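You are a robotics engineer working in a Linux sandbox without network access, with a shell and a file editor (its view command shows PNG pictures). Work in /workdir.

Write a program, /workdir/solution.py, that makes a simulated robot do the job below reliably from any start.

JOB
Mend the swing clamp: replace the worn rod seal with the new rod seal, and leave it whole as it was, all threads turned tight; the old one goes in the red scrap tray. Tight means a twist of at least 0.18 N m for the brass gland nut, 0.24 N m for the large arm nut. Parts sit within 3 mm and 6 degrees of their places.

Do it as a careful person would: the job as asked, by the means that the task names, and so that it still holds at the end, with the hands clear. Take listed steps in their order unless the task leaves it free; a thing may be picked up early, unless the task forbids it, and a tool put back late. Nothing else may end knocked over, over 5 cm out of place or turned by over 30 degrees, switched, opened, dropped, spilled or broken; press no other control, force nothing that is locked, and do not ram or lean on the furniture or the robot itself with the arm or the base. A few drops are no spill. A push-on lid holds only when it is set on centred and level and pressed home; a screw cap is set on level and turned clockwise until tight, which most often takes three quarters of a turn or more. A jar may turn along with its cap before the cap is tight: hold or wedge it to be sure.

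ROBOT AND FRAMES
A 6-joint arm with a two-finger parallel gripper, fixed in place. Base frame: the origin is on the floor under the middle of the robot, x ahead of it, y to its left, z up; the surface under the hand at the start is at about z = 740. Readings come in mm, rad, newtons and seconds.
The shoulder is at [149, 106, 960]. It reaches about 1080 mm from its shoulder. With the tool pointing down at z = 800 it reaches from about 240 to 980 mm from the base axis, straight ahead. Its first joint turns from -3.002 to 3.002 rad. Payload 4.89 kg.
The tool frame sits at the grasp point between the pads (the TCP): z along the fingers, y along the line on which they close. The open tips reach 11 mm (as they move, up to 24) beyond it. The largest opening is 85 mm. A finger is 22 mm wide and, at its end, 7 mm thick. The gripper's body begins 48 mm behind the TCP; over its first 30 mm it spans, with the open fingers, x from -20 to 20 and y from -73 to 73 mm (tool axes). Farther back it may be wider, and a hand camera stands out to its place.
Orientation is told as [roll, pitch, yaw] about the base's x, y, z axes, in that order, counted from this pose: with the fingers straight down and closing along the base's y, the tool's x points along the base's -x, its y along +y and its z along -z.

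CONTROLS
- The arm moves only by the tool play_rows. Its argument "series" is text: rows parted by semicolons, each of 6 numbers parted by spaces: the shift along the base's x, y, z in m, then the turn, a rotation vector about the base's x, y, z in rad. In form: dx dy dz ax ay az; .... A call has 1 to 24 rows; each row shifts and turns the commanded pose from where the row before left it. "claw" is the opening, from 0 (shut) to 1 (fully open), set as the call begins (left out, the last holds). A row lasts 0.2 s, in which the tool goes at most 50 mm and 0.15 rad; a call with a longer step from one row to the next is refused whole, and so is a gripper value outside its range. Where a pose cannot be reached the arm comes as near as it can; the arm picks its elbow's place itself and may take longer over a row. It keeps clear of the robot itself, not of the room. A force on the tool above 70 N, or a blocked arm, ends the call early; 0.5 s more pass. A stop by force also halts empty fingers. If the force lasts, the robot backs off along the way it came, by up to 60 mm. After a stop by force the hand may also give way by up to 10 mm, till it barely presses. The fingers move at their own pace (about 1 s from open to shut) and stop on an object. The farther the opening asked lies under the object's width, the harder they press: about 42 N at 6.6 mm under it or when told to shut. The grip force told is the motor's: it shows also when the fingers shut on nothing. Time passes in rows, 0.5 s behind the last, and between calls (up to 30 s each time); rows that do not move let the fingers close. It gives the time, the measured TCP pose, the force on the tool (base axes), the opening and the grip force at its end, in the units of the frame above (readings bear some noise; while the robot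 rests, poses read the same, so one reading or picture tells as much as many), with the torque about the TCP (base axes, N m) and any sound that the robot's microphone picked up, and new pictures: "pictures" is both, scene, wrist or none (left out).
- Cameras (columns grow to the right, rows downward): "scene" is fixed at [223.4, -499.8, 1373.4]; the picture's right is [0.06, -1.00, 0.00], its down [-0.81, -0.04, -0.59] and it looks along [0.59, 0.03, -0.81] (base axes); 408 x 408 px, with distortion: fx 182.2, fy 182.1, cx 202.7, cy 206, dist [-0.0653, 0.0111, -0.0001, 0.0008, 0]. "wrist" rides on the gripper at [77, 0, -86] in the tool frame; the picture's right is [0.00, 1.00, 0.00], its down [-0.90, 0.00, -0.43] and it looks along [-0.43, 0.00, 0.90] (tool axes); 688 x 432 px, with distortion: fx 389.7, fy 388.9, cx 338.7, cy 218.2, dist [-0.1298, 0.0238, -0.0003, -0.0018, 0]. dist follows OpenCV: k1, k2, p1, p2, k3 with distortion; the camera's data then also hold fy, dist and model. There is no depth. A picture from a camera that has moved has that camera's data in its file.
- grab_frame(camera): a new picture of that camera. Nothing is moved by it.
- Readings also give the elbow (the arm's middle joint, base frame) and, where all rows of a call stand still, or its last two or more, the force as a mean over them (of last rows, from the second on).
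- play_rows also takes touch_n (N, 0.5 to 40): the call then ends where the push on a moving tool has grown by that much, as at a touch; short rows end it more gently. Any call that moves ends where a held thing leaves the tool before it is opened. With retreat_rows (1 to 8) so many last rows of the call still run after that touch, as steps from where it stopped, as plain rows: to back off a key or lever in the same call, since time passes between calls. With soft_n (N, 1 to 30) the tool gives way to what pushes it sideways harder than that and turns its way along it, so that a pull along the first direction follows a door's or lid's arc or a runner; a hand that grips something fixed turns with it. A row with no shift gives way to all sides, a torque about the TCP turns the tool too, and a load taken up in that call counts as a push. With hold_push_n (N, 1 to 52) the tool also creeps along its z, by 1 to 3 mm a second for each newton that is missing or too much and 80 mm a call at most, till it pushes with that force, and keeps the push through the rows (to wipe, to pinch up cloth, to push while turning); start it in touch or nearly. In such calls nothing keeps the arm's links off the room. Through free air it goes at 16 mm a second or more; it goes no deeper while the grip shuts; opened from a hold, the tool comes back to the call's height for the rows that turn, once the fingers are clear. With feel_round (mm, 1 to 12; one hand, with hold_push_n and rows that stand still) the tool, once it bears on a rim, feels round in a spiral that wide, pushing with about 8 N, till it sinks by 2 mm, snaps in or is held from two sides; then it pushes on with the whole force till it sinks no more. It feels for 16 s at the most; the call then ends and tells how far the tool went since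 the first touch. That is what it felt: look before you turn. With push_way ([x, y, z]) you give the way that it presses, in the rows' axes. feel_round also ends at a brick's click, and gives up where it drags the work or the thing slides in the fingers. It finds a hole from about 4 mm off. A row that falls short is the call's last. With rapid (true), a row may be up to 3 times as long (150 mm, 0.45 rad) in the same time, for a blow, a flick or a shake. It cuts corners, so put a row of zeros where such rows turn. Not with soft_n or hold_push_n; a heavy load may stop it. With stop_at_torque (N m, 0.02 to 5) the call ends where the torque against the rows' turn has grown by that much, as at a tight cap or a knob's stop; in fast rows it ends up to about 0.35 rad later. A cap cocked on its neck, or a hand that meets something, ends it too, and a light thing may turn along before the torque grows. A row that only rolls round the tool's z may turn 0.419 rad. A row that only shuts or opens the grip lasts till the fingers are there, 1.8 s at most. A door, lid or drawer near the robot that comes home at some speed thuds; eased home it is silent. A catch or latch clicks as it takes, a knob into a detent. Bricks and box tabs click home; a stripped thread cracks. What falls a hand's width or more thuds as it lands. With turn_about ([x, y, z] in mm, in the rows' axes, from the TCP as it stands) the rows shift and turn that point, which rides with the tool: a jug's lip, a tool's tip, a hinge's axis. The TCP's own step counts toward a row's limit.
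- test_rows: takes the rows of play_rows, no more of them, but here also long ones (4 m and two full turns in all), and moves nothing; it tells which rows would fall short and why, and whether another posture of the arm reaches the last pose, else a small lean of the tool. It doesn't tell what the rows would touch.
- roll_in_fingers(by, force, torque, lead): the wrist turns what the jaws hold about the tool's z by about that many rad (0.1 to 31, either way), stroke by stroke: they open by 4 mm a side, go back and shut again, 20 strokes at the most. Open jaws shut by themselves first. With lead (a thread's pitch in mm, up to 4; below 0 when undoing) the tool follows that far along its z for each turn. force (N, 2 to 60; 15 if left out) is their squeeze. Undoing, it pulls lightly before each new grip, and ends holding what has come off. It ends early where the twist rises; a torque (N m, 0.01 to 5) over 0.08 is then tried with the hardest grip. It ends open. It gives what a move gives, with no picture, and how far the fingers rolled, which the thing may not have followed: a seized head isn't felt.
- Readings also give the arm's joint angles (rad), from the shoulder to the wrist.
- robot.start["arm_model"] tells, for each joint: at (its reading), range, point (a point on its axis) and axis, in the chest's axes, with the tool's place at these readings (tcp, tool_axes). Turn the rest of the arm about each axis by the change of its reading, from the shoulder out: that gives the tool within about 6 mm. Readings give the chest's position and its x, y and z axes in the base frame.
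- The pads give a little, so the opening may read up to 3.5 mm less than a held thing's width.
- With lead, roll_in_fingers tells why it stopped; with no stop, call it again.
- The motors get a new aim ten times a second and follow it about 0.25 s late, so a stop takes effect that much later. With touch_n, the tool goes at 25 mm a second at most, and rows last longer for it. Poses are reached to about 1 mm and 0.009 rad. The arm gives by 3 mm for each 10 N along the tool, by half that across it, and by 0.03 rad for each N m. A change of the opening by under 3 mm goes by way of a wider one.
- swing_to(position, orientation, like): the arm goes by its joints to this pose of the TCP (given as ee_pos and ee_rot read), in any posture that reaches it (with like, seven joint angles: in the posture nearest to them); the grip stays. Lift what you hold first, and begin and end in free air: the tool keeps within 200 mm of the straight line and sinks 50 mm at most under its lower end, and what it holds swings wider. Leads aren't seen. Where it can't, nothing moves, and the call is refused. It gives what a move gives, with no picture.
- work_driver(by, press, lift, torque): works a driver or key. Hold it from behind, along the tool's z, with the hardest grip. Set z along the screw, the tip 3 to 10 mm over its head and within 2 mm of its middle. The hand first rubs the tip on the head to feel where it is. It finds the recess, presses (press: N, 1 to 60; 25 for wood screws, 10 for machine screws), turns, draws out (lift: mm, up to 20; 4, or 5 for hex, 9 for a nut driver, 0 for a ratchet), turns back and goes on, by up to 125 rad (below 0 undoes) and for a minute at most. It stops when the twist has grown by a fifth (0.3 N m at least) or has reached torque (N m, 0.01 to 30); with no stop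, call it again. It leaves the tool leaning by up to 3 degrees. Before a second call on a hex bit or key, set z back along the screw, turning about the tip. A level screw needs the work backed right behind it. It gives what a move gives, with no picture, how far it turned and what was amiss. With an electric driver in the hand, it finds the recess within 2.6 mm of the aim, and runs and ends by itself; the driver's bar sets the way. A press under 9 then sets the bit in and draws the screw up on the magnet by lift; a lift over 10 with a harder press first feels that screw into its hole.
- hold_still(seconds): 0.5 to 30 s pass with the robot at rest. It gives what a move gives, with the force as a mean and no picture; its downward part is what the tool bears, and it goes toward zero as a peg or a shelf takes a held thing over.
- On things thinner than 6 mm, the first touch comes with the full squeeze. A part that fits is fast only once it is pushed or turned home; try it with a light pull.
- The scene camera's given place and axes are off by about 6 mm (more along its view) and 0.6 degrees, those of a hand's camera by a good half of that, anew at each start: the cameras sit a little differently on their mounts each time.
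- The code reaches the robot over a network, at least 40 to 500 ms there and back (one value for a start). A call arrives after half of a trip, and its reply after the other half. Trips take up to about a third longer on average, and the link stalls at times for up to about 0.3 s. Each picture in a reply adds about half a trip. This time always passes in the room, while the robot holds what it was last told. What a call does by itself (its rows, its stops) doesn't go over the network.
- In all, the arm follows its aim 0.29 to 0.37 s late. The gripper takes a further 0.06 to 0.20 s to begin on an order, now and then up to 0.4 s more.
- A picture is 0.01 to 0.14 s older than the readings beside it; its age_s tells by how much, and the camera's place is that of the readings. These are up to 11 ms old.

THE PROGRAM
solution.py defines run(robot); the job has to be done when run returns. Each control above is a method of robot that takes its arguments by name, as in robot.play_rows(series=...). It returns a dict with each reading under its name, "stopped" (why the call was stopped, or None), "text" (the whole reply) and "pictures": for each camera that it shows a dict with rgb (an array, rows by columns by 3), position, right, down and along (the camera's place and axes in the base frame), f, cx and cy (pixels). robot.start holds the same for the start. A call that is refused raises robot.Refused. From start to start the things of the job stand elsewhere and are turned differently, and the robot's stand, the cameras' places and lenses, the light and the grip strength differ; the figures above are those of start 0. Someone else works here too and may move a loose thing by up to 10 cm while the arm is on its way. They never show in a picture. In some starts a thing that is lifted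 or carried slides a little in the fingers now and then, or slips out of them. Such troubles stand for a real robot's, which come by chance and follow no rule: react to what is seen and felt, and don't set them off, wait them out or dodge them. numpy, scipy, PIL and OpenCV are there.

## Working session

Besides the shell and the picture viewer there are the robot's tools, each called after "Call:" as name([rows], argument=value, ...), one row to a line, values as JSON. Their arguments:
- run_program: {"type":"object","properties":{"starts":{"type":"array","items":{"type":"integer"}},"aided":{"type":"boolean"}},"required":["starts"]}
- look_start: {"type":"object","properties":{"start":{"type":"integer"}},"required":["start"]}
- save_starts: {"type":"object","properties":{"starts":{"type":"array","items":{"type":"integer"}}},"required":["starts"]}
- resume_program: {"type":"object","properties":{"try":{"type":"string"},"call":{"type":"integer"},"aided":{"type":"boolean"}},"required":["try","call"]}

Start 0 reads:
time_s: 0.0
ee_pos: [567.3, -250.8, 1070.9]
ee_rot: [-0.002, 0.0, 0.0]
wrist_force: [0.5, 1.0, -0.2]
moment: [-0.02, 0.01, -0.01]
grip_width: 85.1
grasp_force: 0.1
joint angles: [-0.698, 0.15, 0.0, 1.593, 1.744, 1.571, -0.698]
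elbow: [113.6, -33.7, 1382.3]
chest position: [-0.0, -0.0, 960.1]
chest axes: [[1.0, -0.0004, 0.0], [0.0004, 1.0, 0.0], [0.0, 0.0, 1.0]]
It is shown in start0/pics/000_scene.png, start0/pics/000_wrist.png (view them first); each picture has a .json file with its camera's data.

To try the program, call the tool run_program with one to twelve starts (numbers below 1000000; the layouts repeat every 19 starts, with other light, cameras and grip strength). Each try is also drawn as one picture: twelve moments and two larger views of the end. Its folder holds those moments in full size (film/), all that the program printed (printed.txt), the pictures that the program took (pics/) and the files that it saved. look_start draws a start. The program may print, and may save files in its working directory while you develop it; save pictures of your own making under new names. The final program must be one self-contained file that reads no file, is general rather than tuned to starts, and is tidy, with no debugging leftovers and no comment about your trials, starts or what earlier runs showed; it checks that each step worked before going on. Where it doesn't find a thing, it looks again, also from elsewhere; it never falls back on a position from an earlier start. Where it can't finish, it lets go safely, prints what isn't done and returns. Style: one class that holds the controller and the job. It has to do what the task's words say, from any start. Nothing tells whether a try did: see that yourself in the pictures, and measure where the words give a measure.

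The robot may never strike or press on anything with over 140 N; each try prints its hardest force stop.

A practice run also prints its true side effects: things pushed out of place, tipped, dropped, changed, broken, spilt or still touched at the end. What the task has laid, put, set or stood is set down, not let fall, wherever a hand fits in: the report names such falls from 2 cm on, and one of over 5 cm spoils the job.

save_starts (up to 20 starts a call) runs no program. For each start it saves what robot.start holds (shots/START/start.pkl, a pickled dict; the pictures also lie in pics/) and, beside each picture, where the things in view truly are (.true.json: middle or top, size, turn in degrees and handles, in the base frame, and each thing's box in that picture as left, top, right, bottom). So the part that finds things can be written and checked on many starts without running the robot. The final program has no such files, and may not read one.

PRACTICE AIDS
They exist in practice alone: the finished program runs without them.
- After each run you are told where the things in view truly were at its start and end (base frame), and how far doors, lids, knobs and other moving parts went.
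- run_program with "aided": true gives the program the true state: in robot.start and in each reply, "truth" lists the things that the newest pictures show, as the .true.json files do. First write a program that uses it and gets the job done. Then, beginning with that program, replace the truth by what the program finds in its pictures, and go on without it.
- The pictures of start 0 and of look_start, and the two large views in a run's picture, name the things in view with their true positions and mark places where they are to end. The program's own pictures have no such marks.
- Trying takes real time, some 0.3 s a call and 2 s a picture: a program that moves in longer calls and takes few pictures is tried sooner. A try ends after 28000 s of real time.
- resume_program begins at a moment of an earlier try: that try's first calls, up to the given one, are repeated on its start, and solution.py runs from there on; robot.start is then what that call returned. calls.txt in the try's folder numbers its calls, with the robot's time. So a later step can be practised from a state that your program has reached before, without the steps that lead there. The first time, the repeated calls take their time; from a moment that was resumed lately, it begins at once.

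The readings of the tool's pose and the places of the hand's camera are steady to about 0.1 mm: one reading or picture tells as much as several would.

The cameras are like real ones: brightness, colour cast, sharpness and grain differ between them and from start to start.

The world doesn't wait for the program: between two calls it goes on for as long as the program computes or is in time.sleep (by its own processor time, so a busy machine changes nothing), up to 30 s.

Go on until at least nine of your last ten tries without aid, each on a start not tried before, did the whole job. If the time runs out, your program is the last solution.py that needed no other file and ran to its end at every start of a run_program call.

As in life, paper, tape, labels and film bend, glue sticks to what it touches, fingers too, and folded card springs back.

```bash
cd /workdir; ls -laR . | head -50; cat start0/pics/*.json; nproc; free -g; python3 --version
```

```text
.:
total 16
drwxr-xr-x  4 agent agent 4096 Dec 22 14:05 .
drwxr-xr-x 22 root  root  4096 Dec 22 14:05 ..
drwxr-xr-x  2 agent agent 4096 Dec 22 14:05 pics
drwxr-xr-x  3 agent agent 4096 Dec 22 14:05 start0

./pics:
total 8
drwxr-xr-x 2 agent agent 4096 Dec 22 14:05 .
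drwxr-xr-x 4 agent agent 4096 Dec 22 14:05 ..

./start0:
total 12
drwxr-xr-x 3 agent agent 4096 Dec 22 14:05 .
drwxr-xr-x 4 agent agent 4096 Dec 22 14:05 ..
drwxr-xr-x 2 agent agent 4096 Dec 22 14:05 pics

./start0/pics:
total 608
drwxr-xr-x 2 agent agent   4096 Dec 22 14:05 .
drwxr-xr-x 3 agent agent   4096 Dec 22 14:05 ..
-rw-r--r-- 1 agent agent    274 Jan  1  1970 000_scene.json
-rw-r--r-- 1 agent agent 249035 Jan  1  1970 000_scene.png
-rw-r--r-- 1 agent agent    275 Jan  1  1970 000_wrist.json
-rw-r--r-- 1 agent agent 355050 Jan  1  1970 000_wrist.png
{"position": [223.4, -499.8, 1373.4], "right": [0.0552, -0.9985, 0.0], "down": [-0.8062, -0.0446, -0.5899], "along": [0.589, 0.0326, -0.8075], "f": 182.2, "cx": 202.7, "cy": 206.0, "fy": 182.1, "dist": [-0.0653, 0.0111, -0.0001, 0.0008, 0], "model": "radial", "age_s": 0.02}{"position": [489.6, -250.8, 1157.5], "right": [0.0013, 1.0, -0.0004], "down": [0.9029, -0.001, 0.4299], "along": [0.4299, -0.0009, -0.9029], "f": 389.7, "cx": 338.7, "cy": 218.2, "fy": 388.9, "dist": [-0.1298, 0.0238, -0.0003, -0.0018, 0], "model": "radial", "age_s": 0.038}2
               total        used        free      shared  buff/cache   available
Mem:               3           0           3           0           0           3
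Swap:              0           0           0
Python 3.13.15
```

View /workdir/start0/pics/000_scene.png

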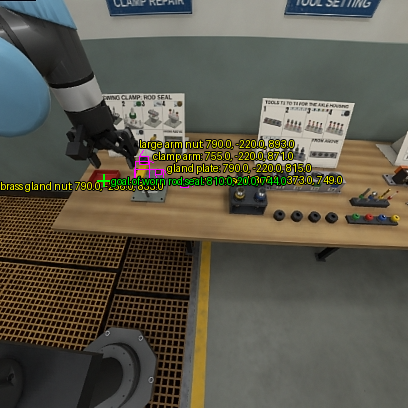

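View /workdir/start0/pics/000_wrist.png

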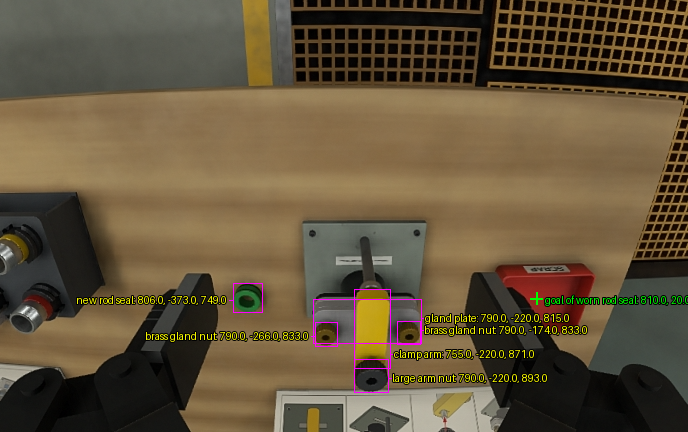

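Call:
save_starts(starts=[0,1,2,3,4,5,6,7,8,9,10,11,12,13,14,15,16,17,18])

```text
shots/0: start.pkl, pics/000_scene.true.json, pics/000_wrist.true.json
shots/1: start.pkl, pics/000_scene.true.json, pics/000_wrist.true.json
shots/2: start.pkl, pics/000_scene.true.json, pics/000_wrist.true.json
shots/3: start.pkl, pics/000_scene.true.json, pics/000_wrist.true.json
shots/4: start.pkl, pics/000_scene.true.json, pics/000_wrist.true.json
shots/5: start.pkl, pics/000_scene.true.json, pics/000_wrist.true.json
shots/6: start.pkl, pics/000_scene.true.json, pics/000_wrist.true.json
shots/7: start.pkl, pics/000_scene.true.json, pics/000_wrist.true.json
shots/8: start.pkl, pics/000_scene.true.json, pics/000_wrist.true.json
shots/9: start.pkl, pics/000_scene.true.json, pics/000_wrist.true.json
shots/10: start.pkl, pics/000_scene.true.json, pics/000_wrist.true.json
shots/11: start.pkl, pics/000_scene.true.json, pics/000_wrist.true.json
shots/12: start.pkl, pics/000_scene.true.json, pics/000_wrist.true.json
shots/13: start.pkl, pics/000_scene.true.json, pics/000_wrist.true.json
shots/14: start.pkl, pics/000_scene.true.json, pics/000_wrist.true.json
shots/15: start.pkl, pics/000_scene.true.json, pics/000_wrist.true.json
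shots/16: start.pkl, pics/000_scene.true.json, pics/000_wrist.true.json
shots/17: start.pkl, pics/000_scene.true.json, pics/000_wrist.true.json
shots/18: start.pkl, pics/000_scene.true.json, pics/000_wrist.true.json
```

Call:
look_start(start=1)

```text
time_s: 0.0
ee_pos: [553.5, 87.2, 1085.4]
ee_rot: [0.0, 0.0, 0.0]
wrist_force: [-0.5, 0.1, 0.2]
moment: [0.0, 0.03, 0.0]
grip_width: 85.1
grasp_force: 0.1
joint angles: [-0.096, -0.012, 0.0, 1.73, 1.719, 1.571, -0.094]
elbow: [53.3, 6.9, 1382.9]
chest position: [-0.2, -0.0, 960.0]
chest axes: [[1.0, -0.0004, 0.0], [0.0004, 1.0, 0.0], [0.0, 0.0, 1.0]]
pictures: runs/002_start1/pics/000_scene.png, runs/002_start1/pics/000_wrist.png
```

```bash
cd /workdir; cat shots/0/pics/000_wrist.true.json; echo; cat shots/0/pics/000_scene.true.json; echo; python3 -c "
import pickle
d=pickle.load(open('shots/0/start.pkl','rb'))
for k,v in d.items():
    if k=='pictures':
        for c,p in v.items():
            print(c,{a:(b if a!='rgb' else b.shape) for a,b in p.items()})
    else: print(k,v)
"; ls shots/0/pics; pip list 2>/dev/null
```

```text
{"time_s": 0.0, "things": [{"name": "new rod seal", "centre": [806.0, -373.0, 749.0], "size": [36.0, 36.0, 18.0], "yaw": 136.0, "tilt": 0, "foot_top_z": [740.0, 758.0], "box": [233, 283, 262, 312]}, {"name": "gland plate", "centre": [790.0, -220.0, 815.0], "size": [120.0, 50.0, 18.0], "yaw": -90.0, "tilt": 0, "foot_top_z": [806.0, 824.0], "box": [313, 299, 421, 343]}, {"name": "clamp arm", "centre": [755.0, -220.0, 871.0], "size": [30.0, 100.0, 23.0], "yaw": -90.0, "tilt": 0, "foot_top_z": [860.0, 883.0], "box": [354, 289, 390, 368]}, {"name": "brass gland nut", "centre": [790.0, -174.0, 833.0], "size": [24.0, 24.0, 18.0], "yaw": -90.0, "tilt": 0, "foot_top_z": [824.0, 842.0], "box": [397, 321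, 420, 344]}, {"name": "brass gland nut", "centre": [790.0, -266.0, 833.0], "size": [24.0, 24.0, 18.0], "yaw": -90.0, "tilt": 0, "foot_top_z": [824.0, 842.0], "box": [315, 322, 337, 346]}, {"name": "large arm nut", "centre": [790.0, -220.0, 893.0], "size": [32.0, 32.0, 20.0], "yaw": -90.0, "tilt": 0, "foot_top_z": [883.0, 903.0], "box": [354, 359, 388, 392]}, {"name": "scrap", "top": [810.0, 20.0, 744.0], "size": [124.0, 94.0], "yaw": -90.0}]}
{"time_s": 0.0, "things": [{"name": "new rod seal", "centre": [806.0, -373.0, 749.0], "size": [36.0, 36.0, 18.0], "yaw": 136.0, "tilt": 0, "foot_top_z": [740.0, 758.0], "box": [180, 179, 188, 187]}, {"name": "gland plate", "centre": [790.0, -220.0, 815.0], "size": [120.0, 50.0, 18.0], "yaw": -90.0, "tilt": 0, "foot_top_z": [806.0, 824.0], "box": [134, 169, 163, 180]}, {"name": "clamp arm", "centre": [755.0, -220.0, 871.0], "size": [30.0, 100.0, 23.0], "yaw": -90.0, "tilt": 0, "foot_top_z": [860.0, 883.0], "box": [135, 161, 149, 180]}, {"name": "brass gland nut", "centre": [790.0, -174.0, 833.0], "size": [24.0, 24.0, 18.0], "yaw": -90.0, "tilt": 0, "foot_top_z": [824.0, 842.0]}, {"name": "brass gland nut", "centre": [790.0, -266.0, 833.0], "size": [24.0, 24.0, 18.0], "yaw": -90.0, "tilt": 0, "foot_top_z": [824.0, 842.0], "box": [155, 169, 161, 174]}, {"name": "large arm nut", "centre": [790.0, -220.0, 893.0], "size": [32.0, 32.0, 20.0], "yaw": -90.0, "tilt": 0, "foot_top_z": [883.0, 903.0], "box": [139, 156, 148, 164]}, {"name": "scrap", "top": [810.0, 20.0, 744.0], "size": [124.0, 94.0], "yaw": -90.0}]}
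stopped None
text time_s: 0.0
ee_pos: [567.3, -250.8, 1070.9]
ee_rot: [-0.002, 0.0, 0.0]
wrist_force: [0.5, 1.0, -0.2]
moment: [-0.02, 0.01, -0.01]
grip_width: 85.1
grasp_force: 0.1
joint angles: [-0.698, 0.15, 0.0, 1.593, 1.744, 1.571, -0.698]
elbow: [113.6, -33.7, 1382.3]
chest position: [-0.0, -0.0, 960.1]
chest axes: [[1.0, -0.0004, 0.0], [0.0004, 1.0, 0.0], [0.0, 0.0, 1.0]]
time_s 0.0
ee_pos [567.3, -250.8, 1070.9]
ee_rot [-0.002, 0.0, 0.0]
wrist_force [0.5, 1.0, -0.2]
moment [-0.02, 0.01, -0.01]
grip_width 85.1
grasp_force 0.1
joint angles [-0.698, 0.15, 0.0, 1.593, 1.744, 1.571, -0.698]
elbow [113.6, -33.7, 1382.3]
chest position [-0.0, -0.0, 960.1]
chest axes [[1.0, -0.0004, 0.0], [0.0004, 1.0, 0.0], [0.0, 0.0, 1.0]]
scene {'position': array([ 223.4, -499.8, 1373.4]), 'right': array([ 0.0552, -0.9985,  0.    ]), 'down': array([-0.8062, -0.0446, -0.5899]), 'along': array([ 0.589 ,  0.0326, -0.8075]), 'f': 182.2, 'cx': 202.7, 'cy': 206.0, 'fy': 182.1, 'dist': array([-0.0653,  0.0111, -0.0001,  0.0008,  0.    ]), 'model': 'radial', 'age_s': 0.02, 'rgb': (408, 408, 3)}
wrist {'position': array([ 489.6, -250.8, 1157.5]), 'right': array([ 1.3e-03,  1.0e+00, -4.0e-04]), 'down': array([ 0.9029, -0.001 ,  0.4299]), 'along': array([ 4.299e-01, -9.000e-04, -9.029e-01]), 'f': 389.7, 'cx': 338.7, 'cy': 218.2, 'fy': 388.9, 'dist': array([-0.1298,  0.0238, -0.0003, -0.0018,  0.    ]), 'model': 'radial', 'age_s': 0.038, 'rgb': (432, 688, 3)}
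arm_model {'at': [-0.69743, 0.1501, 0.0, 1.59296, 1.74376, 1.57149, -0.69743], 'range': [[-2.96706, 2.96706], [-1.65806, 1.95477], [0.0, 0.0], [0.03491, 2.86234], [-1.15192, 4.76475], [-2.96706, 2.96706], [-3.05433, 3.05433]], 'point': [[60.0, 0.0, 0.0], [148.6, 105.8, 0.0], [148.6, 105.8, 0.0], [113.2, -35.5, 420.2], [409.2, -283.5, 353.0], [490.8, -186.1, 353.0], [567.5, -250.5, 253.1]], 'axis': [[0.0, 0.0, 1.0], [0.6422, 0.7665, 0.0], [0.0, 0.0, 0.0], [0.6422, 0.7665, 0.0], [-0.6422, -0.7665, 0.0], [-0.7665, 0.6422, -0.0006], [0.0, -0.0009, -1.0]], 'slides': [False, False, False, False, False, False, False], 'tcp': [567.5, -250.6, 111.0], 'tool_axes': [[-1.0, 0.0, 0.0], [0.0, 1.0, -0.0009], [0.0, -0.0009, -1.0]]}
000_scene.json
000_scene.png
000_scene.true.json
000_wrist.json
000_wrist.png
000_wrist.true.json
```

View /workdir/runs/002_start1/pics/000_wrist.png

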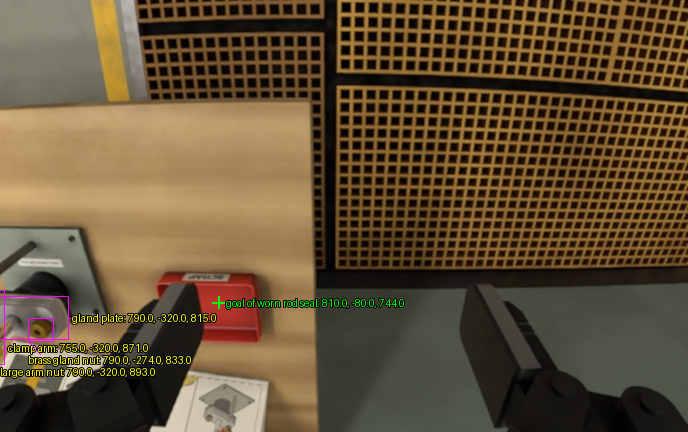

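```bash
cd /workdir; python3 -c "
import pickle,json,cv2,numpy as np
W=[];S=[]
for s in range(19):
    d=pickle.load(open(f'shots/{s}/start.pkl','rb'))
    t=json.load(open(f'shots/{s}/pics/000_scene.true.json'))['things']+json.load(open(f'shots/{s}/pics/000_wrist.true.json'))['things']
    seen={}
    for x in t:
        seen[(x['name'],tuple(x.get('centre',x.get('top'))))]=x
    print(s,d['ee_pos'],d['ee_rot'],d['pictures']['scene']['position'],d['pictures']['scene']['along'],d['pictures']['scene']['f'],d['pictures']['wrist']['f'],d['pictures']['wrist']['rgb'].shape, d['pictures']['scene']['rgb'].shape)
    for k,x in seen.items(): print('    ',k,x['size'],x['yaw'])
    W.append(cv2.resize(d['pictures']['wrist']['rgb'],(459,288),interpolation=cv2.INTER_AREA));S.append(cv2.resize(d['pictures']['scene']['rgb'],(408,408)))
W.append(W[0]*0);S.append(S[0]*0)
cv2.imwrite('pics/w.png',np.vstack([np.hstack(W[i*4:i*4+4]) for i in range(5)])[:,:,::-1])
cv2.imwrite('pics/s.png',np.vstack([np.hstack(S[i*5:i*5+5]) for i in range(4)])[:,:,::-1])
"
```

```text
0 [567.3, -250.8, 1070.9] [-0.002, 0.0, 0.0] [ 223.4 -499.8 1373.4] [ 0.589   0.0326 -0.8075] 182.2 389.7 (432, 688, 3) (408, 408, 3)
     ('new rod seal', (806.0, -373.0, 749.0)) [36.0, 36.0, 18.0] 136.0
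     ('gland plate', (790.0, -220.0, 815.0)) [120.0, 50.0, 18.0] -90.0
     ('clamp arm', (755.0, -220.0, 871.0)) [30.0, 100.0, 23.0] -90.0
     ('brass gland nut', (790.0, -174.0, 833.0)) [24.0, 24.0, 18.0] -90.0
     ('brass gland nut', (790.0, -266.0, 833.0)) [24.0, 24.0, 18.0] -90.0
     ('large arm nut', (790.0, -220.0, 893.0)) [32.0, 32.0, 20.0] -90.0
     ('scrap', (810.0, 20.0, 744.0)) [124.0, 94.0] -90.0
1 [553.5, 87.2, 1085.4] [0.0, 0.0, 0.0] [ 402.8 -497.6 1533.6] [ 0.4747  0.4195 -0.7738] 175.6 389.7 (432, 688, 3) (408, 408, 3)
     ('new rod seal', (609.0, -425.0, 749.0)) [36.0, 36.0, 18.0] 53.0
     ('gland plate', (790.0, -320.0, 815.0)) [120.0, 50.0, 18.0] -90.0
     ('clamp arm', (755.0, -320.0, 871.0)) [30.0, 100.0, 23.0] -90.0
     ('brass gland nut', (790.0, -274.0, 833.0)) [24.0, 24.0, 18.0] -90.0
     ('brass gland nut', (790.0, -366.0, 833.0)) [24.0, 24.0, 18.0] -90.0
     ('large arm nut', (790.0, -320.0, 893.0)) [32.0, 32.0, 20.0] -90.0
     ('scrap', (810.0, -80.0, 744.0)) [124.0, 94.0] -90.0
2 [520.1, 209.1, 1135.0] [0.0, 0.0, 0.0] [ 402.8 -496.3 1374.5] [ 0.4687  0.6387 -0.6102] 212.3 389.7 (432, 688, 3) (408, 408, 3)
     ('new rod seal', (716.0, -309.0, 749.0)) [36.0, 36.0, 18.0] 76.0
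     ('gland plate', (890.0, -270.0, 815.0)) [120.0, 50.0, 18.0] -90.0
     ('clamp arm', (855.0, -270.0, 871.0)) [30.0, 100.0, 23.0] -90.0
     ('brass gland nut', (890.0, -224.0, 833.0)) [24.0, 24.0, 18.0] -90.0
     ('brass gland nut', (890.0, -316.0, 833.0)) [24.0, 24.0, 18.0] -90.0
     ('large arm nut', (890.0, -270.0, 893.0)) [32.0, 32.0, 20.0] -90.0
     ('scrap', (910.0, -30.0, 744.0)) [124.0, 94.0] -90.0
3 [459.6, 238.2, 1125.1] [0.0, -0.002, 0.0] [ 400.2 -496.3 1533.5] [ 0.033   0.6398 -0.7678] 177.9 389.7 (432, 688, 3) (408, 408, 3)
     ('new rod seal', (765.0, -367.0, 749.0)) [36.0, 36.0, 18.0] 164.0
     ('gland plate', (840.0, -170.0, 815.0)) [120.0, 50.0, 18.0] -90.0
     ('clamp arm', (805.0, -170.0, 871.0)) [30.0, 100.0, 23.0] -90.0
     ('brass gland nut', (840.0, -216.0, 833.0)) [24.0, 24.0, 18.0] -90.0
     ('large arm nut', (840.0, -170.0, 893.0)) [32.0, 32.0, 20.0] -90.0
     ('scrap', (860.0, 70.0, 744.0)) [124.0, 94.0] -90.0
4 [371.5, -519.0, 1070.3] [0.0, 0.0, 0.0] [ 222.2  644.8 1376.6] [ 0.3784 -0.89   -0.2543] 185.0 389.7 (432, 688, 3) (408, 408, 3)
     ('new rod seal', (672.0, -392.0, 749.0)) [36.0, 36.0, 18.0] -174.0
     ('gland plate', (840.0, -220.0, 815.0)) [120.0, 50.0, 18.0] -90.0
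     ('clamp arm', (805.0, -220.0, 871.0)) [30.0, 100.0, 23.0] -90.0
     ('scrap', (860.0, 20.0, 744.0)) [124.0, 94.0] -90.0
5 [518.4, -213.0, 1134.3] [0.0, 0.0, 0.0] [ 403.6  645.5 1377.3] [ 0.6176 -0.7752 -0.1325] 173.3 389.7 (432, 688, 3) (408, 408, 3)
     ('new rod seal', (720.0, -409.0, 749.0)) [36.0, 36.0, 18.0] -91.0
     ('gland plate', (890.0, -320.0, 815.0)) [120.0, 50.0, 18.0] -90.0
     ('clamp arm', (855.0, -320.0, 871.0)) [30.0, 100.0, 23.0] -90.0
     ('brass gland nut', (890.0, -274.0, 833.0)) [24.0, 24.0, 18.0] -90.0
     ('brass gland nut', (890.0, -366.0, 833.0)) [24.0, 24.0, 18.0] -90.0
     ('large arm nut', (890.0, -320.0, 893.0)) [32.0, 32.0, 20.0] -90.0
     ('scrap', (910.0, -80.0, 744.0)) [124.0, 94.0] -90.0
6 [579.9, -127.6, 1086.6] [0.0, 0.0, 0.0] [ 402.1 -496.7 1373.7] [ 0.3656  0.5507 -0.7504] 231.3 389.7 (432, 688, 3) (408, 408, 3)
     ('new rod seal', (652.0, -372.0, 749.0)) [36.0, 36.0, 18.0] -148.0
     ('gland plate', (690.0, -220.0, 815.0)) [120.0, 50.0, 18.0] -90.0
     ('clamp arm', (655.0, -220.0, 871.0)) [30.0, 100.0, 23.0] -90.0
     ('brass gland nut', (690.0, -174.0, 833.0)) [24.0, 24.0, 18.0] -90.0
     ('brass gland nut', (690.0, -266.0, 833.0)) [24.0, 24.0, 18.0] -90.0
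     ('large arm nut', (690.0, -220.0, 893.0)) [32.0, 32.0, 20.0] -90.0
     ('scrap', (710.0, 20.0, 744.0)) [124.0, 94.0] -90.0
     ('red scrap tray', (710.0, 20.0, 755.0)) [130.0, 100.0, 30.0] -90.0
7 [514.4, 337.5, 1156.8] [0.0, 0.0, 0.0] [ 222.3 -645.8 1534.7] [ 0.4044  0.7186 -0.5658] 234.2 389.7 (432, 688, 3) (408, 408, 3)
     ('new rod seal', (700.0, -295.0, 749.0)) [36.0, 36.0, 18.0] -24.0
     ('gland plate', (740.0, -170.0, 815.0)) [120.0, 50.0, 18.0] -90.0
     ('clamp arm', (705.0, -170.0, 871.0)) [30.0, 100.0, 23.0] -90.0
     ('brass gland nut', (740.0, -124.0, 833.0)) [24.0, 24.0, 18.0] -90.0
     ('brass gland nut', (740.0, -216.0, 833.0)) [24.0, 24.0, 18.0] -90.0
     ('large arm nut', (740.0, -170.0, 893.0)) [32.0, 32.0, 20.0] -90.0
     ('scrap', (760.0, 70.0, 744.0)) [124.0, 94.0] -90.0
8 [345.6, -491.3, 1053.0] [0.0, 0.0, 0.0] [ 401.  -645.8 1374.1] [ 0.1625  0.7064 -0.6889] 222.3 389.7 (432, 688, 3) (408, 408, 3)
     ('new rod seal', (629.0, -424.0, 749.0)) [36.0, 36.0, 18.0] 5.0
     ('gland plate', (690.0, -220.0, 815.0)) [120.0, 50.0, 18.0] -90.0
     ('clamp arm', (655.0, -220.0, 871.0)) [30.0, 100.0, 23.0] -90.0
     ('brass gland nut', (690.0, -266.0, 833.0)) [24.0, 24.0, 18.0] -90.0
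     ('large arm nut', (690.0, -220.0, 893.0)) [32.0, 32.0, 20.0] -90.0
     ('scrap', (710.0, 20.0, 744.0)) [124.0, 94.0] -90.0
     ('yellow-ringed chuck', (585.0, -605.0, 803.0)) [43.0, 46.0, 114.0] 0.0
     ('blue-ringed chuck', (585.0, -685.0, 803.0)) [43.0, 46.0, 114.0] 0.0
     ('red-ringed chuck', (665.0, -605.0, 803.0)) [43.0, 46.0, 114.0] -90.0
     ('green-ringed chuck', (665.0, -685.0, 803.0)) [43.0, 46.0, 114.0] -90.0
9 [607.7, -104.0, 1069.7] [0.0, 0.0, 0.0] [ 403.3 -497.8 1373.7] [ 0.5603  0.3667 -0.7427] 221.2 389.7 (432, 688, 3) (408, 408, 3)
     ('new rod seal', (801.0, -492.0, 749.0)) [36.0, 36.0, 18.0] 137.0
     ('gland plate', (840.0, -270.0, 815.0)) [120.0, 50.0, 18.0] -90.0
     ('clamp arm', (805.0, -270.0, 871.0)) [30.0, 100.0, 23.0] -90.0
     ('brass gland nut', (840.0, -224.0, 833.0)) [24.0, 24.0, 18.0] -90.0
     ('brass gland nut', (840.0, -316.0, 833.0)) [24.0, 24.0, 18.0] -90.0
     ('large arm nut', (840.0, -270.0, 893.0)) [32.0, 32.0, 20.0] -90.0
     ('scrap', (860.0, -30.0, 744.0)) [124.0, 94.0] -90.0
     ('red scrap tray', (860.0, -30.0, 755.0)) [130.0, 100.0, 30.0] -90.0
10 [419.6, -295.2, 1156.2] [0.0, 0.0, 0.0] [ 401.9 -498.3 1532.8] [ 0.3286  0.2815 -0.9015] 188.0 389.7 (432, 688, 3) (408, 408, 3)
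     ('new rod seal', (638.0, -304.0, 749.0)) [36.0, 36.0, 18.0] 118.0
     ('gland plate', (840.0, -320.0, 815.0)) [120.0, 50.0, 18.0] -90.0
     ('clamp arm', (805.0, -320.0, 871.0)) [30.0, 100.0, 23.0] -90.0
     ('brass gland nut', (840.0, -274.0, 833.0)) [24.0, 24.0, 18.0] -90.0
     ('brass gland nut', (840.0, -366.0, 833.0)) [24.0, 24.0, 18.0] -90.0
     ('large arm nut', (840.0, -320.0, 893.0)) [32.0, 32.0, 20.0] -90.0
     ('scrap', (860.0, -80.0, 744.0)) [124.0, 94.0] -90.0
11 [554.1, 84.7, 1060.1] [0.0, 0.0, -0.002] [ 402.6 -496.5 1374.1] [ 0.4405  0.5938 -0.6733] 170.1 389.7 (432, 688, 3) (408, 408, 3)
     ('new rod seal', (777.0, -310.0, 749.0)) [36.0, 36.0, 18.0] 63.0
     ('gland plate', (740.0, -170.0, 815.0)) [120.0, 50.0, 18.0] -90.0
     ('clamp arm', (705.0, -170.0, 871.0)) [30.0, 100.0, 23.0] -90.0
     ('brass gland nut', (740.0, -124.0, 833.0)) [24.0, 24.0, 18.0] -90.0
     ('brass gland nut', (740.0, -216.0, 833.0)) [24.0, 24.0, 18.0] -90.0
     ('large arm nut', (740.0, -170.0, 893.0)) [32.0, 32.0, 20.0] -90.0
     ('scrap', (760.0, 70.0, 744.0)) [124.0, 94.0] -90.0
     ('red scrap tray', (760.0, 70.0, 755.0)) [130.0, 100.0, 30.0] -90.0
12 [515.3, 141.6, 1114.3] [0.0, 0.0, 0.0] [  53.1 -645.8 1375.3] [ 0.5254  0.712  -0.4659] 182.6 389.7 (432, 688, 3) (408, 408, 3)
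     ('new rod seal', (656.0, -169.0, 749.0)) [36.0, 36.0, 18.0] 105.0
     ('gland plate', (840.0, -220.0, 815.0)) [120.0, 50.0, 18.0] -90.0
     ('clamp arm', (805.0, -220.0, 871.0)) [30.0, 100.0, 23.0] -90.0
     ('brass gland nut', (840.0, -174.0, 833.0)) [24.0, 24.0, 18.0] -90.0
     ('large arm nut', (840.0, -220.0, 893.0)) [32.0, 32.0, 20.0] -90.0
     ('scrap', (860.0, 20.0, 744.0)) [124.0, 94.0] -90.0
13 [324.7, -295.5, 1066.3] [-0.002, 0.0, 0.0] [ 400.  -498.  1532.6] [-0.0018  0.3403 -0.9403] 184.0 389.7 (432, 688, 3) (408, 408, 3)
     ('new rod seal', (711.0, -356.0, 749.0)) [36.0, 36.0, 18.0] -20.0
     ('gland plate', (840.0, -220.0, 815.0)) [120.0, 50.0, 18.0] -90.0
     ('clamp arm', (805.0, -220.0, 871.0)) [30.0, 100.0, 23.0] -90.0
     ('brass gland nut', (840.0, -174.0, 833.0)) [24.0, 24.0, 18.0] -90.0
     ('brass gland nut', (840.0, -266.0, 833.0)) [24.0, 24.0, 18.0] -90.0
     ('large arm nut', (840.0, -220.0, 893.0)) [32.0, 32.0, 20.0] -90.0
     ('scrap', (860.0, 20.0, 744.0)) [124.0, 94.0] -90.0
14 [146.0, -424.1, 1088.1] [0.0, 0.0, 0.0] [  52.6  644.8 1377.3] [ 0.4394 -0.8882 -0.1343] 201.9 389.7 (432, 688, 3) (408, 408, 3)
     ('new rod seal', (685.0, -523.0, 749.0)) [36.0, 36.0, 18.0] -151.0
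     ('gland plate', (740.0, -370.0, 815.0)) [120.0, 50.0, 18.0] -90.0
     ('clamp arm', (705.0, -370.0, 871.0)) [30.0, 100.0, 23.0] -90.0
     ('scrap', (760.0, -130.0, 744.0)) [124.0, 94.0] -90.0
15 [242.9, -363.1, 1048.9] [0.0, 0.0, 0.0] [ 401.2  645.3 1374.8] [ 0.211  -0.7949 -0.5689] 194.1 389.7 (432, 688, 3) (408, 408, 3)
     ('new rod seal', (671.0, -188.0, 749.0)) [36.0, 36.0, 18.0] 20.0
     ('gland plate', (740.0, -320.0, 815.0)) [120.0, 50.0, 18.0] -90.0
     ('clamp arm', (705.0, -320.0, 871.0)) [30.0, 100.0, 23.0] -90.0
     ('large arm nut', (740.0, -320.0, 893.0)) [32.0, 32.0, 20.0] -90.0
     ('scrap', (760.0, -80.0, 744.0)) [124.0, 94.0] -90.0
16 [523.2, -18.7, 1123.6] [0.0, -0.002, -0.002] [  52.4 -646.  1534.5] [ 0.4083  0.6783 -0.6108] 211.6 389.7 (432, 688, 3) (408, 408, 3)
     ('new rod seal', (604.0, -382.0, 749.0)) [36.0, 36.0, 18.0] -58.0
     ('gland plate', (790.0, -170.0, 815.0)) [120.0, 50.0, 18.0] -90.0
     ('clamp arm', (755.0, -170.0, 871.0)) [30.0, 100.0, 23.0] -90.0
     ('brass gland nut', (790.0, -124.0, 833.0)) [24.0, 24.0, 18.0] -90.0
     ('brass gland nut', (790.0, -216.0, 833.0)) [24.0, 24.0, 18.0] -90.0
     ('large arm nut', (790.0, -170.0, 893.0)) [32.0, 32.0, 20.0] -90.0
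     ('scrap', (810.0, 70.0, 744.0)) [124.0, 94.0] -90.0
17 [546.0, -172.3, 1075.1] [0.0, 0.0, 0.0] [ 221.1  645.3 1374.8] [ 0.1845 -0.8068 -0.5613] 229.0 389.7 (432, 688, 3) (408, 408, 3)
     ('new rod seal', (644.0, -137.0, 749.0)) [36.0, 36.0, 18.0] -81.0
     ('gland plate', (740.0, -270.0, 815.0)) [120.0, 50.0, 18.0] -90.0
     ('clamp arm', (705.0, -270.0, 871.0)) [30.0, 100.0, 23.0] -90.0
     ('brass gland nut', (740.0, -224.0, 833.0)) [24.0, 24.0, 18.0] -90.0
     ('brass gland nut', (740.0, -316.0, 833.0)) [24.0, 24.0, 18.0] -90.0
     ('large arm nut', (740.0, -270.0, 893.0)) [32.0, 32.0, 20.0] -90.0
     ('scrap', (760.0, -30.0, 744.0)) [124.0, 94.0] -90.0
     ('red scrap tray', (760.0, -30.0, 755.0)) [130.0, 100.0, 30.0] -90.0
18 [625.9, 82.9, 1115.9] [0.0, 0.0, 0.0] [ 401.9 -494.2 1533.9] [ 0.2561  0.7867 -0.5617] 181.6 389.7 (432, 688, 3) (408, 408, 3)
     ('new rod seal', (797.0, -48.0, 749.0)) [36.0, 36.0, 18.0] 10.0
     ('gland plate', (840.0, -170.0, 815.0)) [120.0, 50.0, 18.0] -90.0
     ('clamp arm', (805.0, -170.0, 871.0)) [30.0, 100.0, 23.0] -90.0
     ('brass gland nut', (840.0, -124.0, 833.0)) [24.0, 24.0, 18.0] -90.0
     ('brass gland nut', (840.0, -216.0, 833.0)) [24.0, 24.0, 18.0] -90.0
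     ('large arm nut', (840.0, -170.0, 893.0)) [32.0, 32.0, 20.0] -90.0
     ('scrap', (860.0, 70.0, 744.0)) [124.0, 94.0] -90.0
     ('red scrap tray', (860.0, 70.0, 755.0)) [130.0, 100.0, 30.0] -90.0
```

View /workdir/pics/w.png

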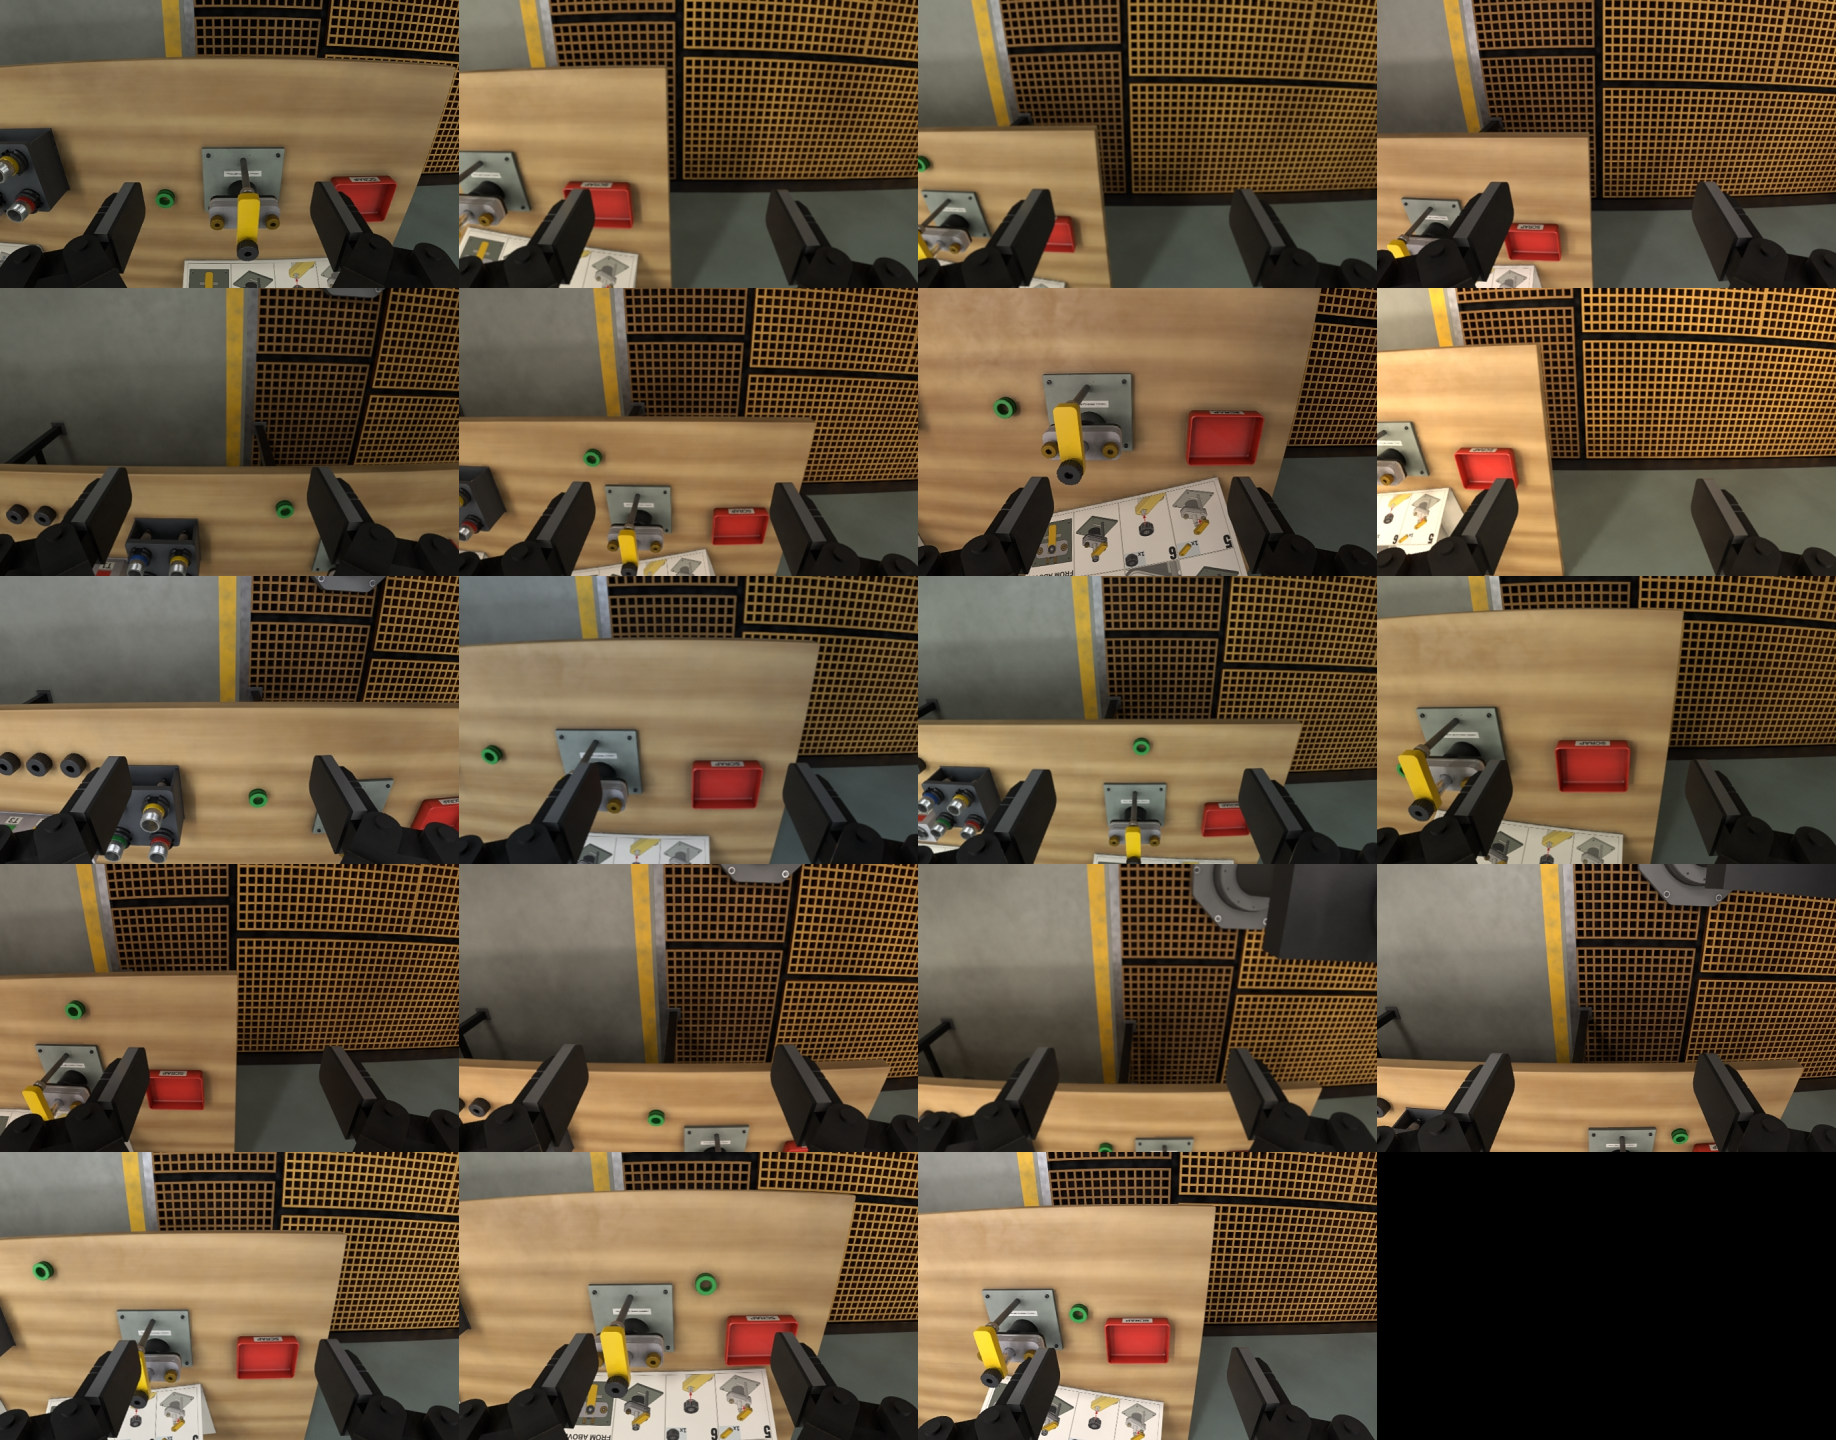

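View /workdir/pics/s.png

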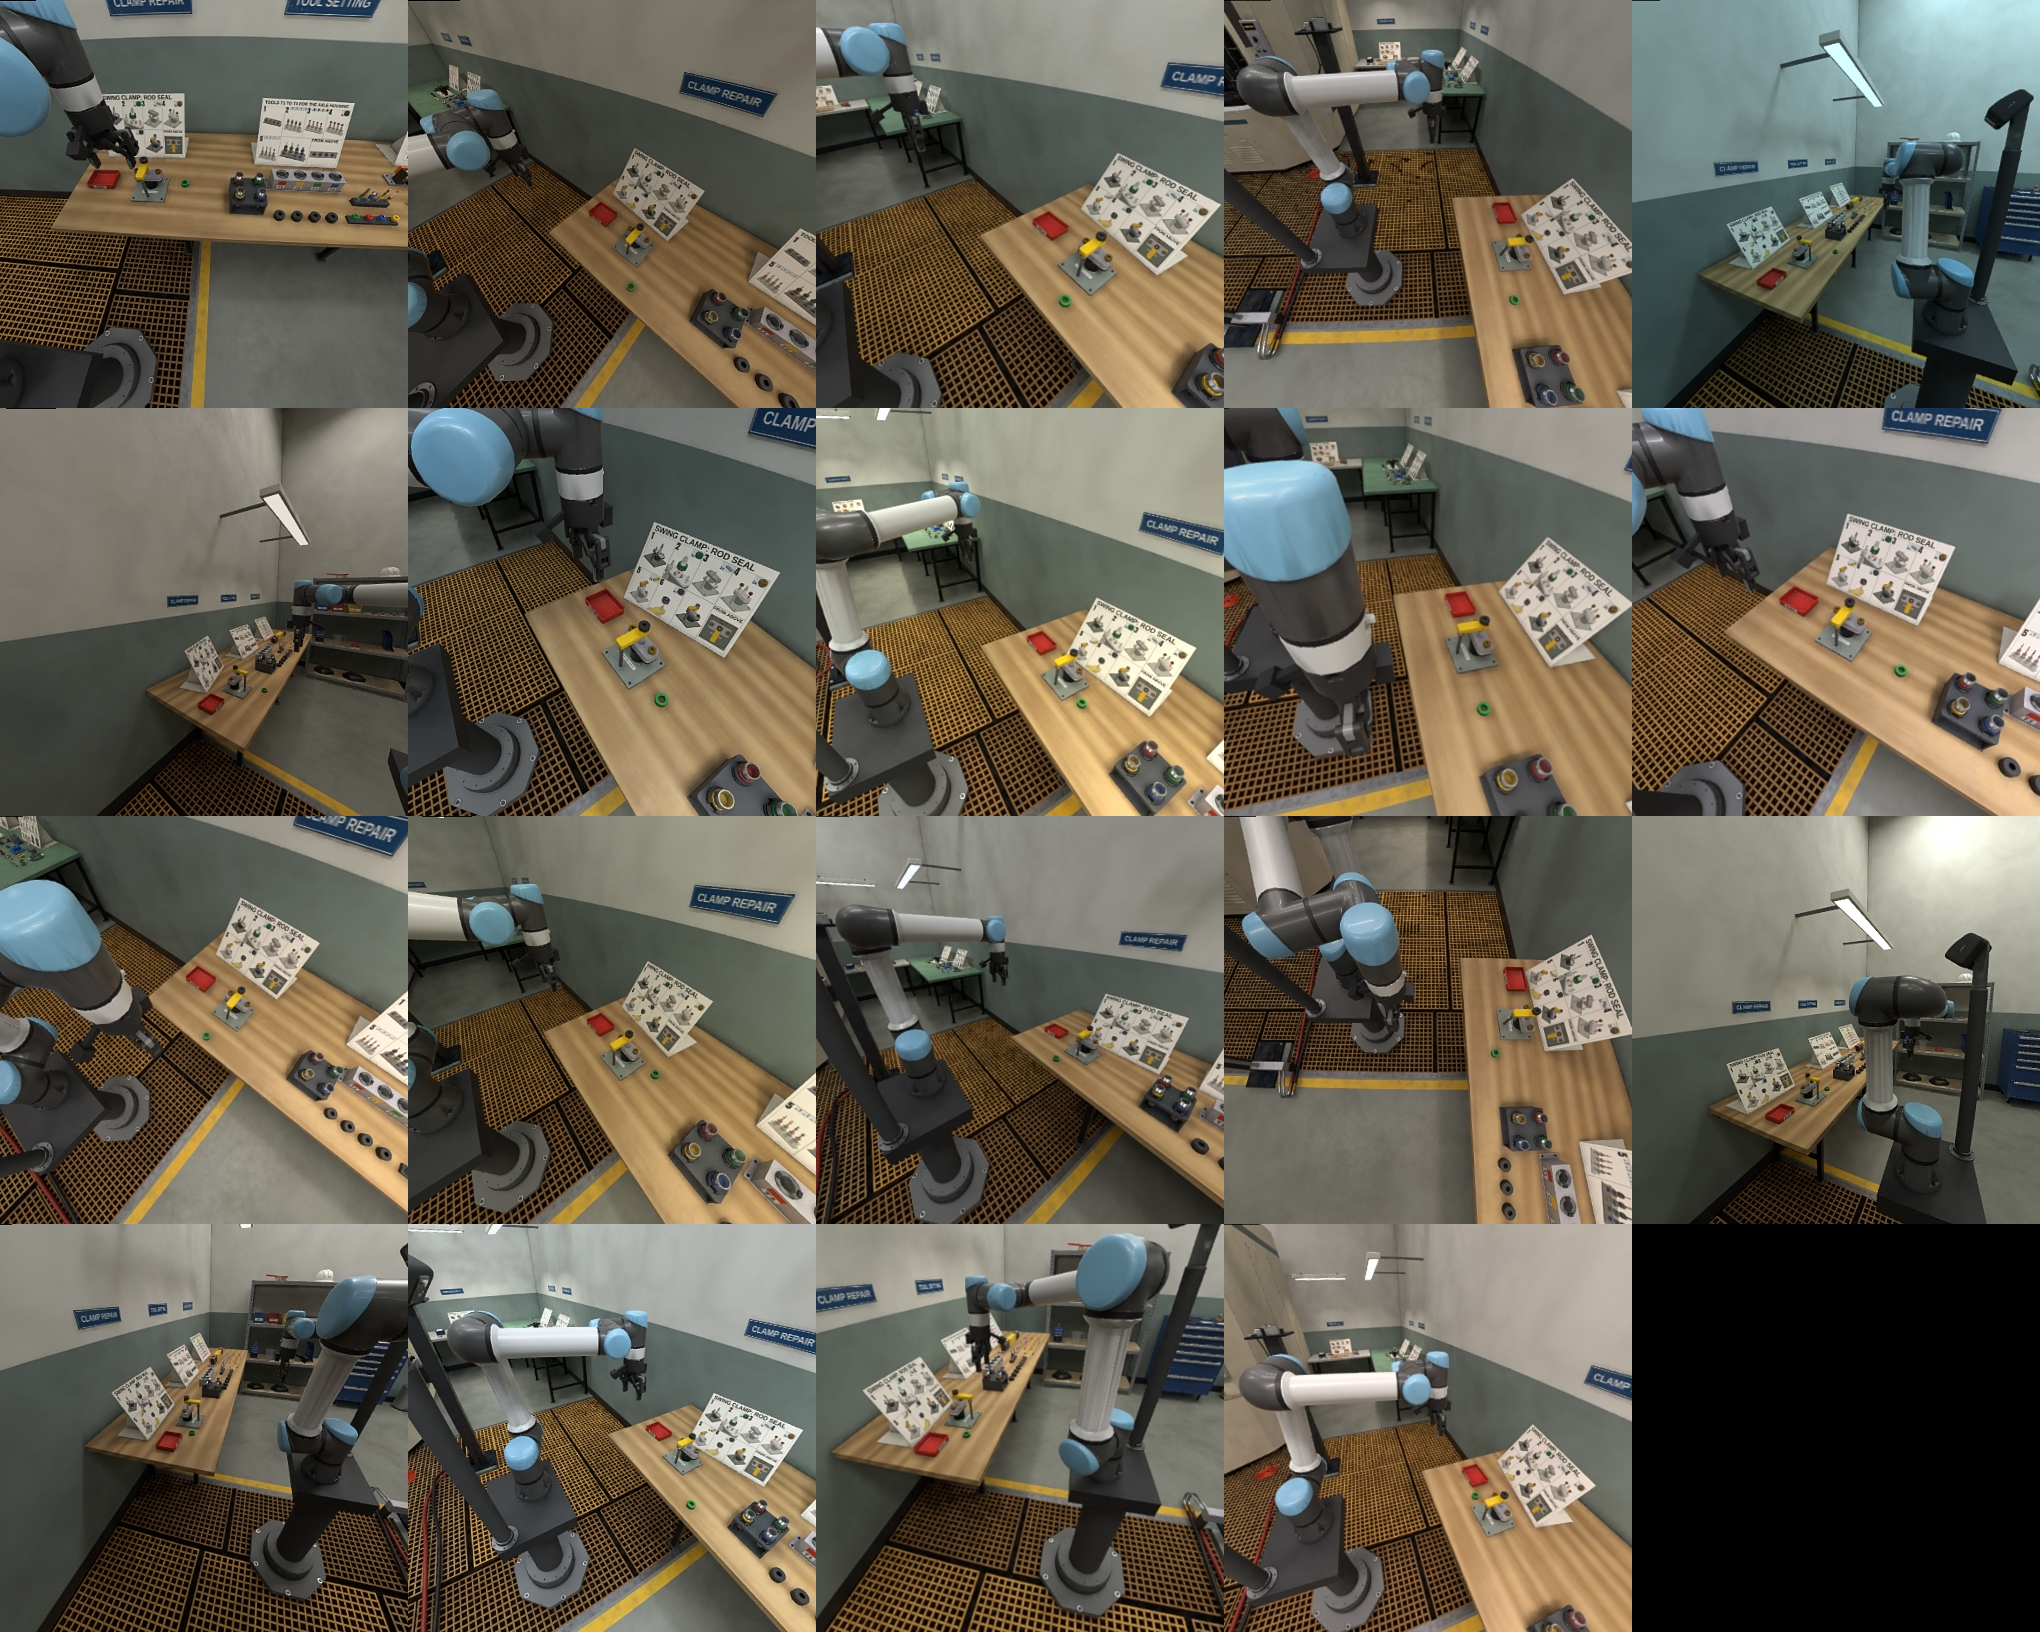

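```bash
mkdir -p /workdir/dev; cd /workdir; cat > dev/base.py <<'EOF'
import numpy as np, cv2, pickle, json
from scipy.spatial.transform import Rotation as Rot
HOME = np.diag([-1.0, 1.0, -1.0])
def rpy(r,p,y): return Rot.from_euler('xyz',[r,p,y])
class Dev:
    def __init__(s, robot):
        s.r = robot; s.last = robot.start
        s.p = np.array(robot.start['ee_pos'], float); s.R = Rot.from_euler('xyz', robot.start['ee_rot'])
        s.n=0
    def sync(s):
        s.p = np.array(s.last['ee_pos'], float); s.R = Rot.from_euler('xyz', s.last['ee_rot'])
    def log(s, tag, o=None):
        o = o or s.last
        print(tag, '|', o['text'].replace('\n','; ')[:900] if False else '', 't',o['time_s'],'p',o['ee_pos'],'r',o['ee_rot'],'F',o['wrist_force'],'M',o['moment'],'w',o['grip_width'],'g',o['grasp_force'],'stop',o['stopped'], {k:v for k,v in o.items() if k not in ('time_s','ee_pos','ee_rot','wrist_force','moment','grip_width','grasp_force','stopped','text','pictures','joint angles','elbow','chest position','chest axes','truth','arm_model')})
    def move(s, p=None, R=None, step=45., astep=0.14, still=0, **kw):
        p = s.p if p is None else np.array(p, float); R = s.R if R is None else R
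        d = p - s.p; a = (R * s.R.inv()).as_rotvec()
        n = max(1, int(np.ceil(max(np.linalg.norm(d)/step, np.linalg.norm(a)/astep))))
        rows = [np.r_[d/n/1000, a/n]]*n + [np.zeros(6)]*still
        while rows:
            ch, rows = rows[:24], rows[24:]
            s.last = s.r.play_rows(series='; '.join(' '.join('%.6f'%v for v in r) for r in ch), **kw)
            if s.last['stopped']:
                s.sync(); return s.last
        s.p, s.R = p, R
        return s.last
    def claw(s, w, n=1):
        s.last = s.r.play_rows(series='; '.join(['0 0 0 0 0 0']*n), claw=float(np.clip(w/85.,0,1))); return s.last
    def snap(s, name, cam='wrist'):
        o = s.r.grab_frame(camera=cam); pic = o['pictures'][cam]
        pickle.dump({'pic':pic,'ee_pos':s.last['ee_pos'],'ee_rot':s.last['ee_rot'],'w':s.last['grip_width'],'truth':o.get('truth')}, open(name+'.pkl','wb'))
        cv2.imwrite(name+'.png', pic['rgb'][:,:,::-1]); return pic
    def view(s, target, dist, R):
        """Put the wrist camera at dist from target, looking at it."""
        T = R.as_matrix() @ HOME
        along = T @ np.array([-0.43,0,0.903]); cam = np.array(target) - along*dist
        return s.move(cam - T @ np.array([77,0,-86.]), R, still=2)
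EOF
cat > dev/e1.py <<'EOF'
def run(robot):
    d = Dev(robot)
    C = np.array([790,-220,0.])
    d.move([700,-220,1080], rpy(0,0,0)); d.log('a')
    print(d.last['text'])
    d.snap('v0')
    for i,y in enumerate((-100,-220,-330)):
        d.move([780,y,1040], rpy(0,-0.5,0),still=2); d.log('card'); d.snap('card%d'%i)
    d.move([700,-220,1080], rpy(0,0,0))
    for i,(yaw,pit) in enumerate(((0,0),(0,-0.6),(0.8,-0.6),(1.57,-0.6),(1.57,0),(-0.8,-0.6),(-1.57,-0.6),(-1.57,0))):
        R = rpy(0,pit,yaw)
        d.move(np.r_[d.p[:2],1050])
        T = R.as_matrix() @ HOME
        along = T @ np.array([-0.43,0,0.903]); tgt=C+[0,0,840]
        p = tgt - along*230 - T @ np.array([77,0,-86.])
        d.move(np.r_[p[:2],1050],R)
        d.move(p,still=2); d.log('v'); d.snap('c%d'%i)
    d.move(np.r_[d.p[:2],1050])
EOF
cat dev/base.py dev/e1.py > solution.py
```

```text
(no output)
```

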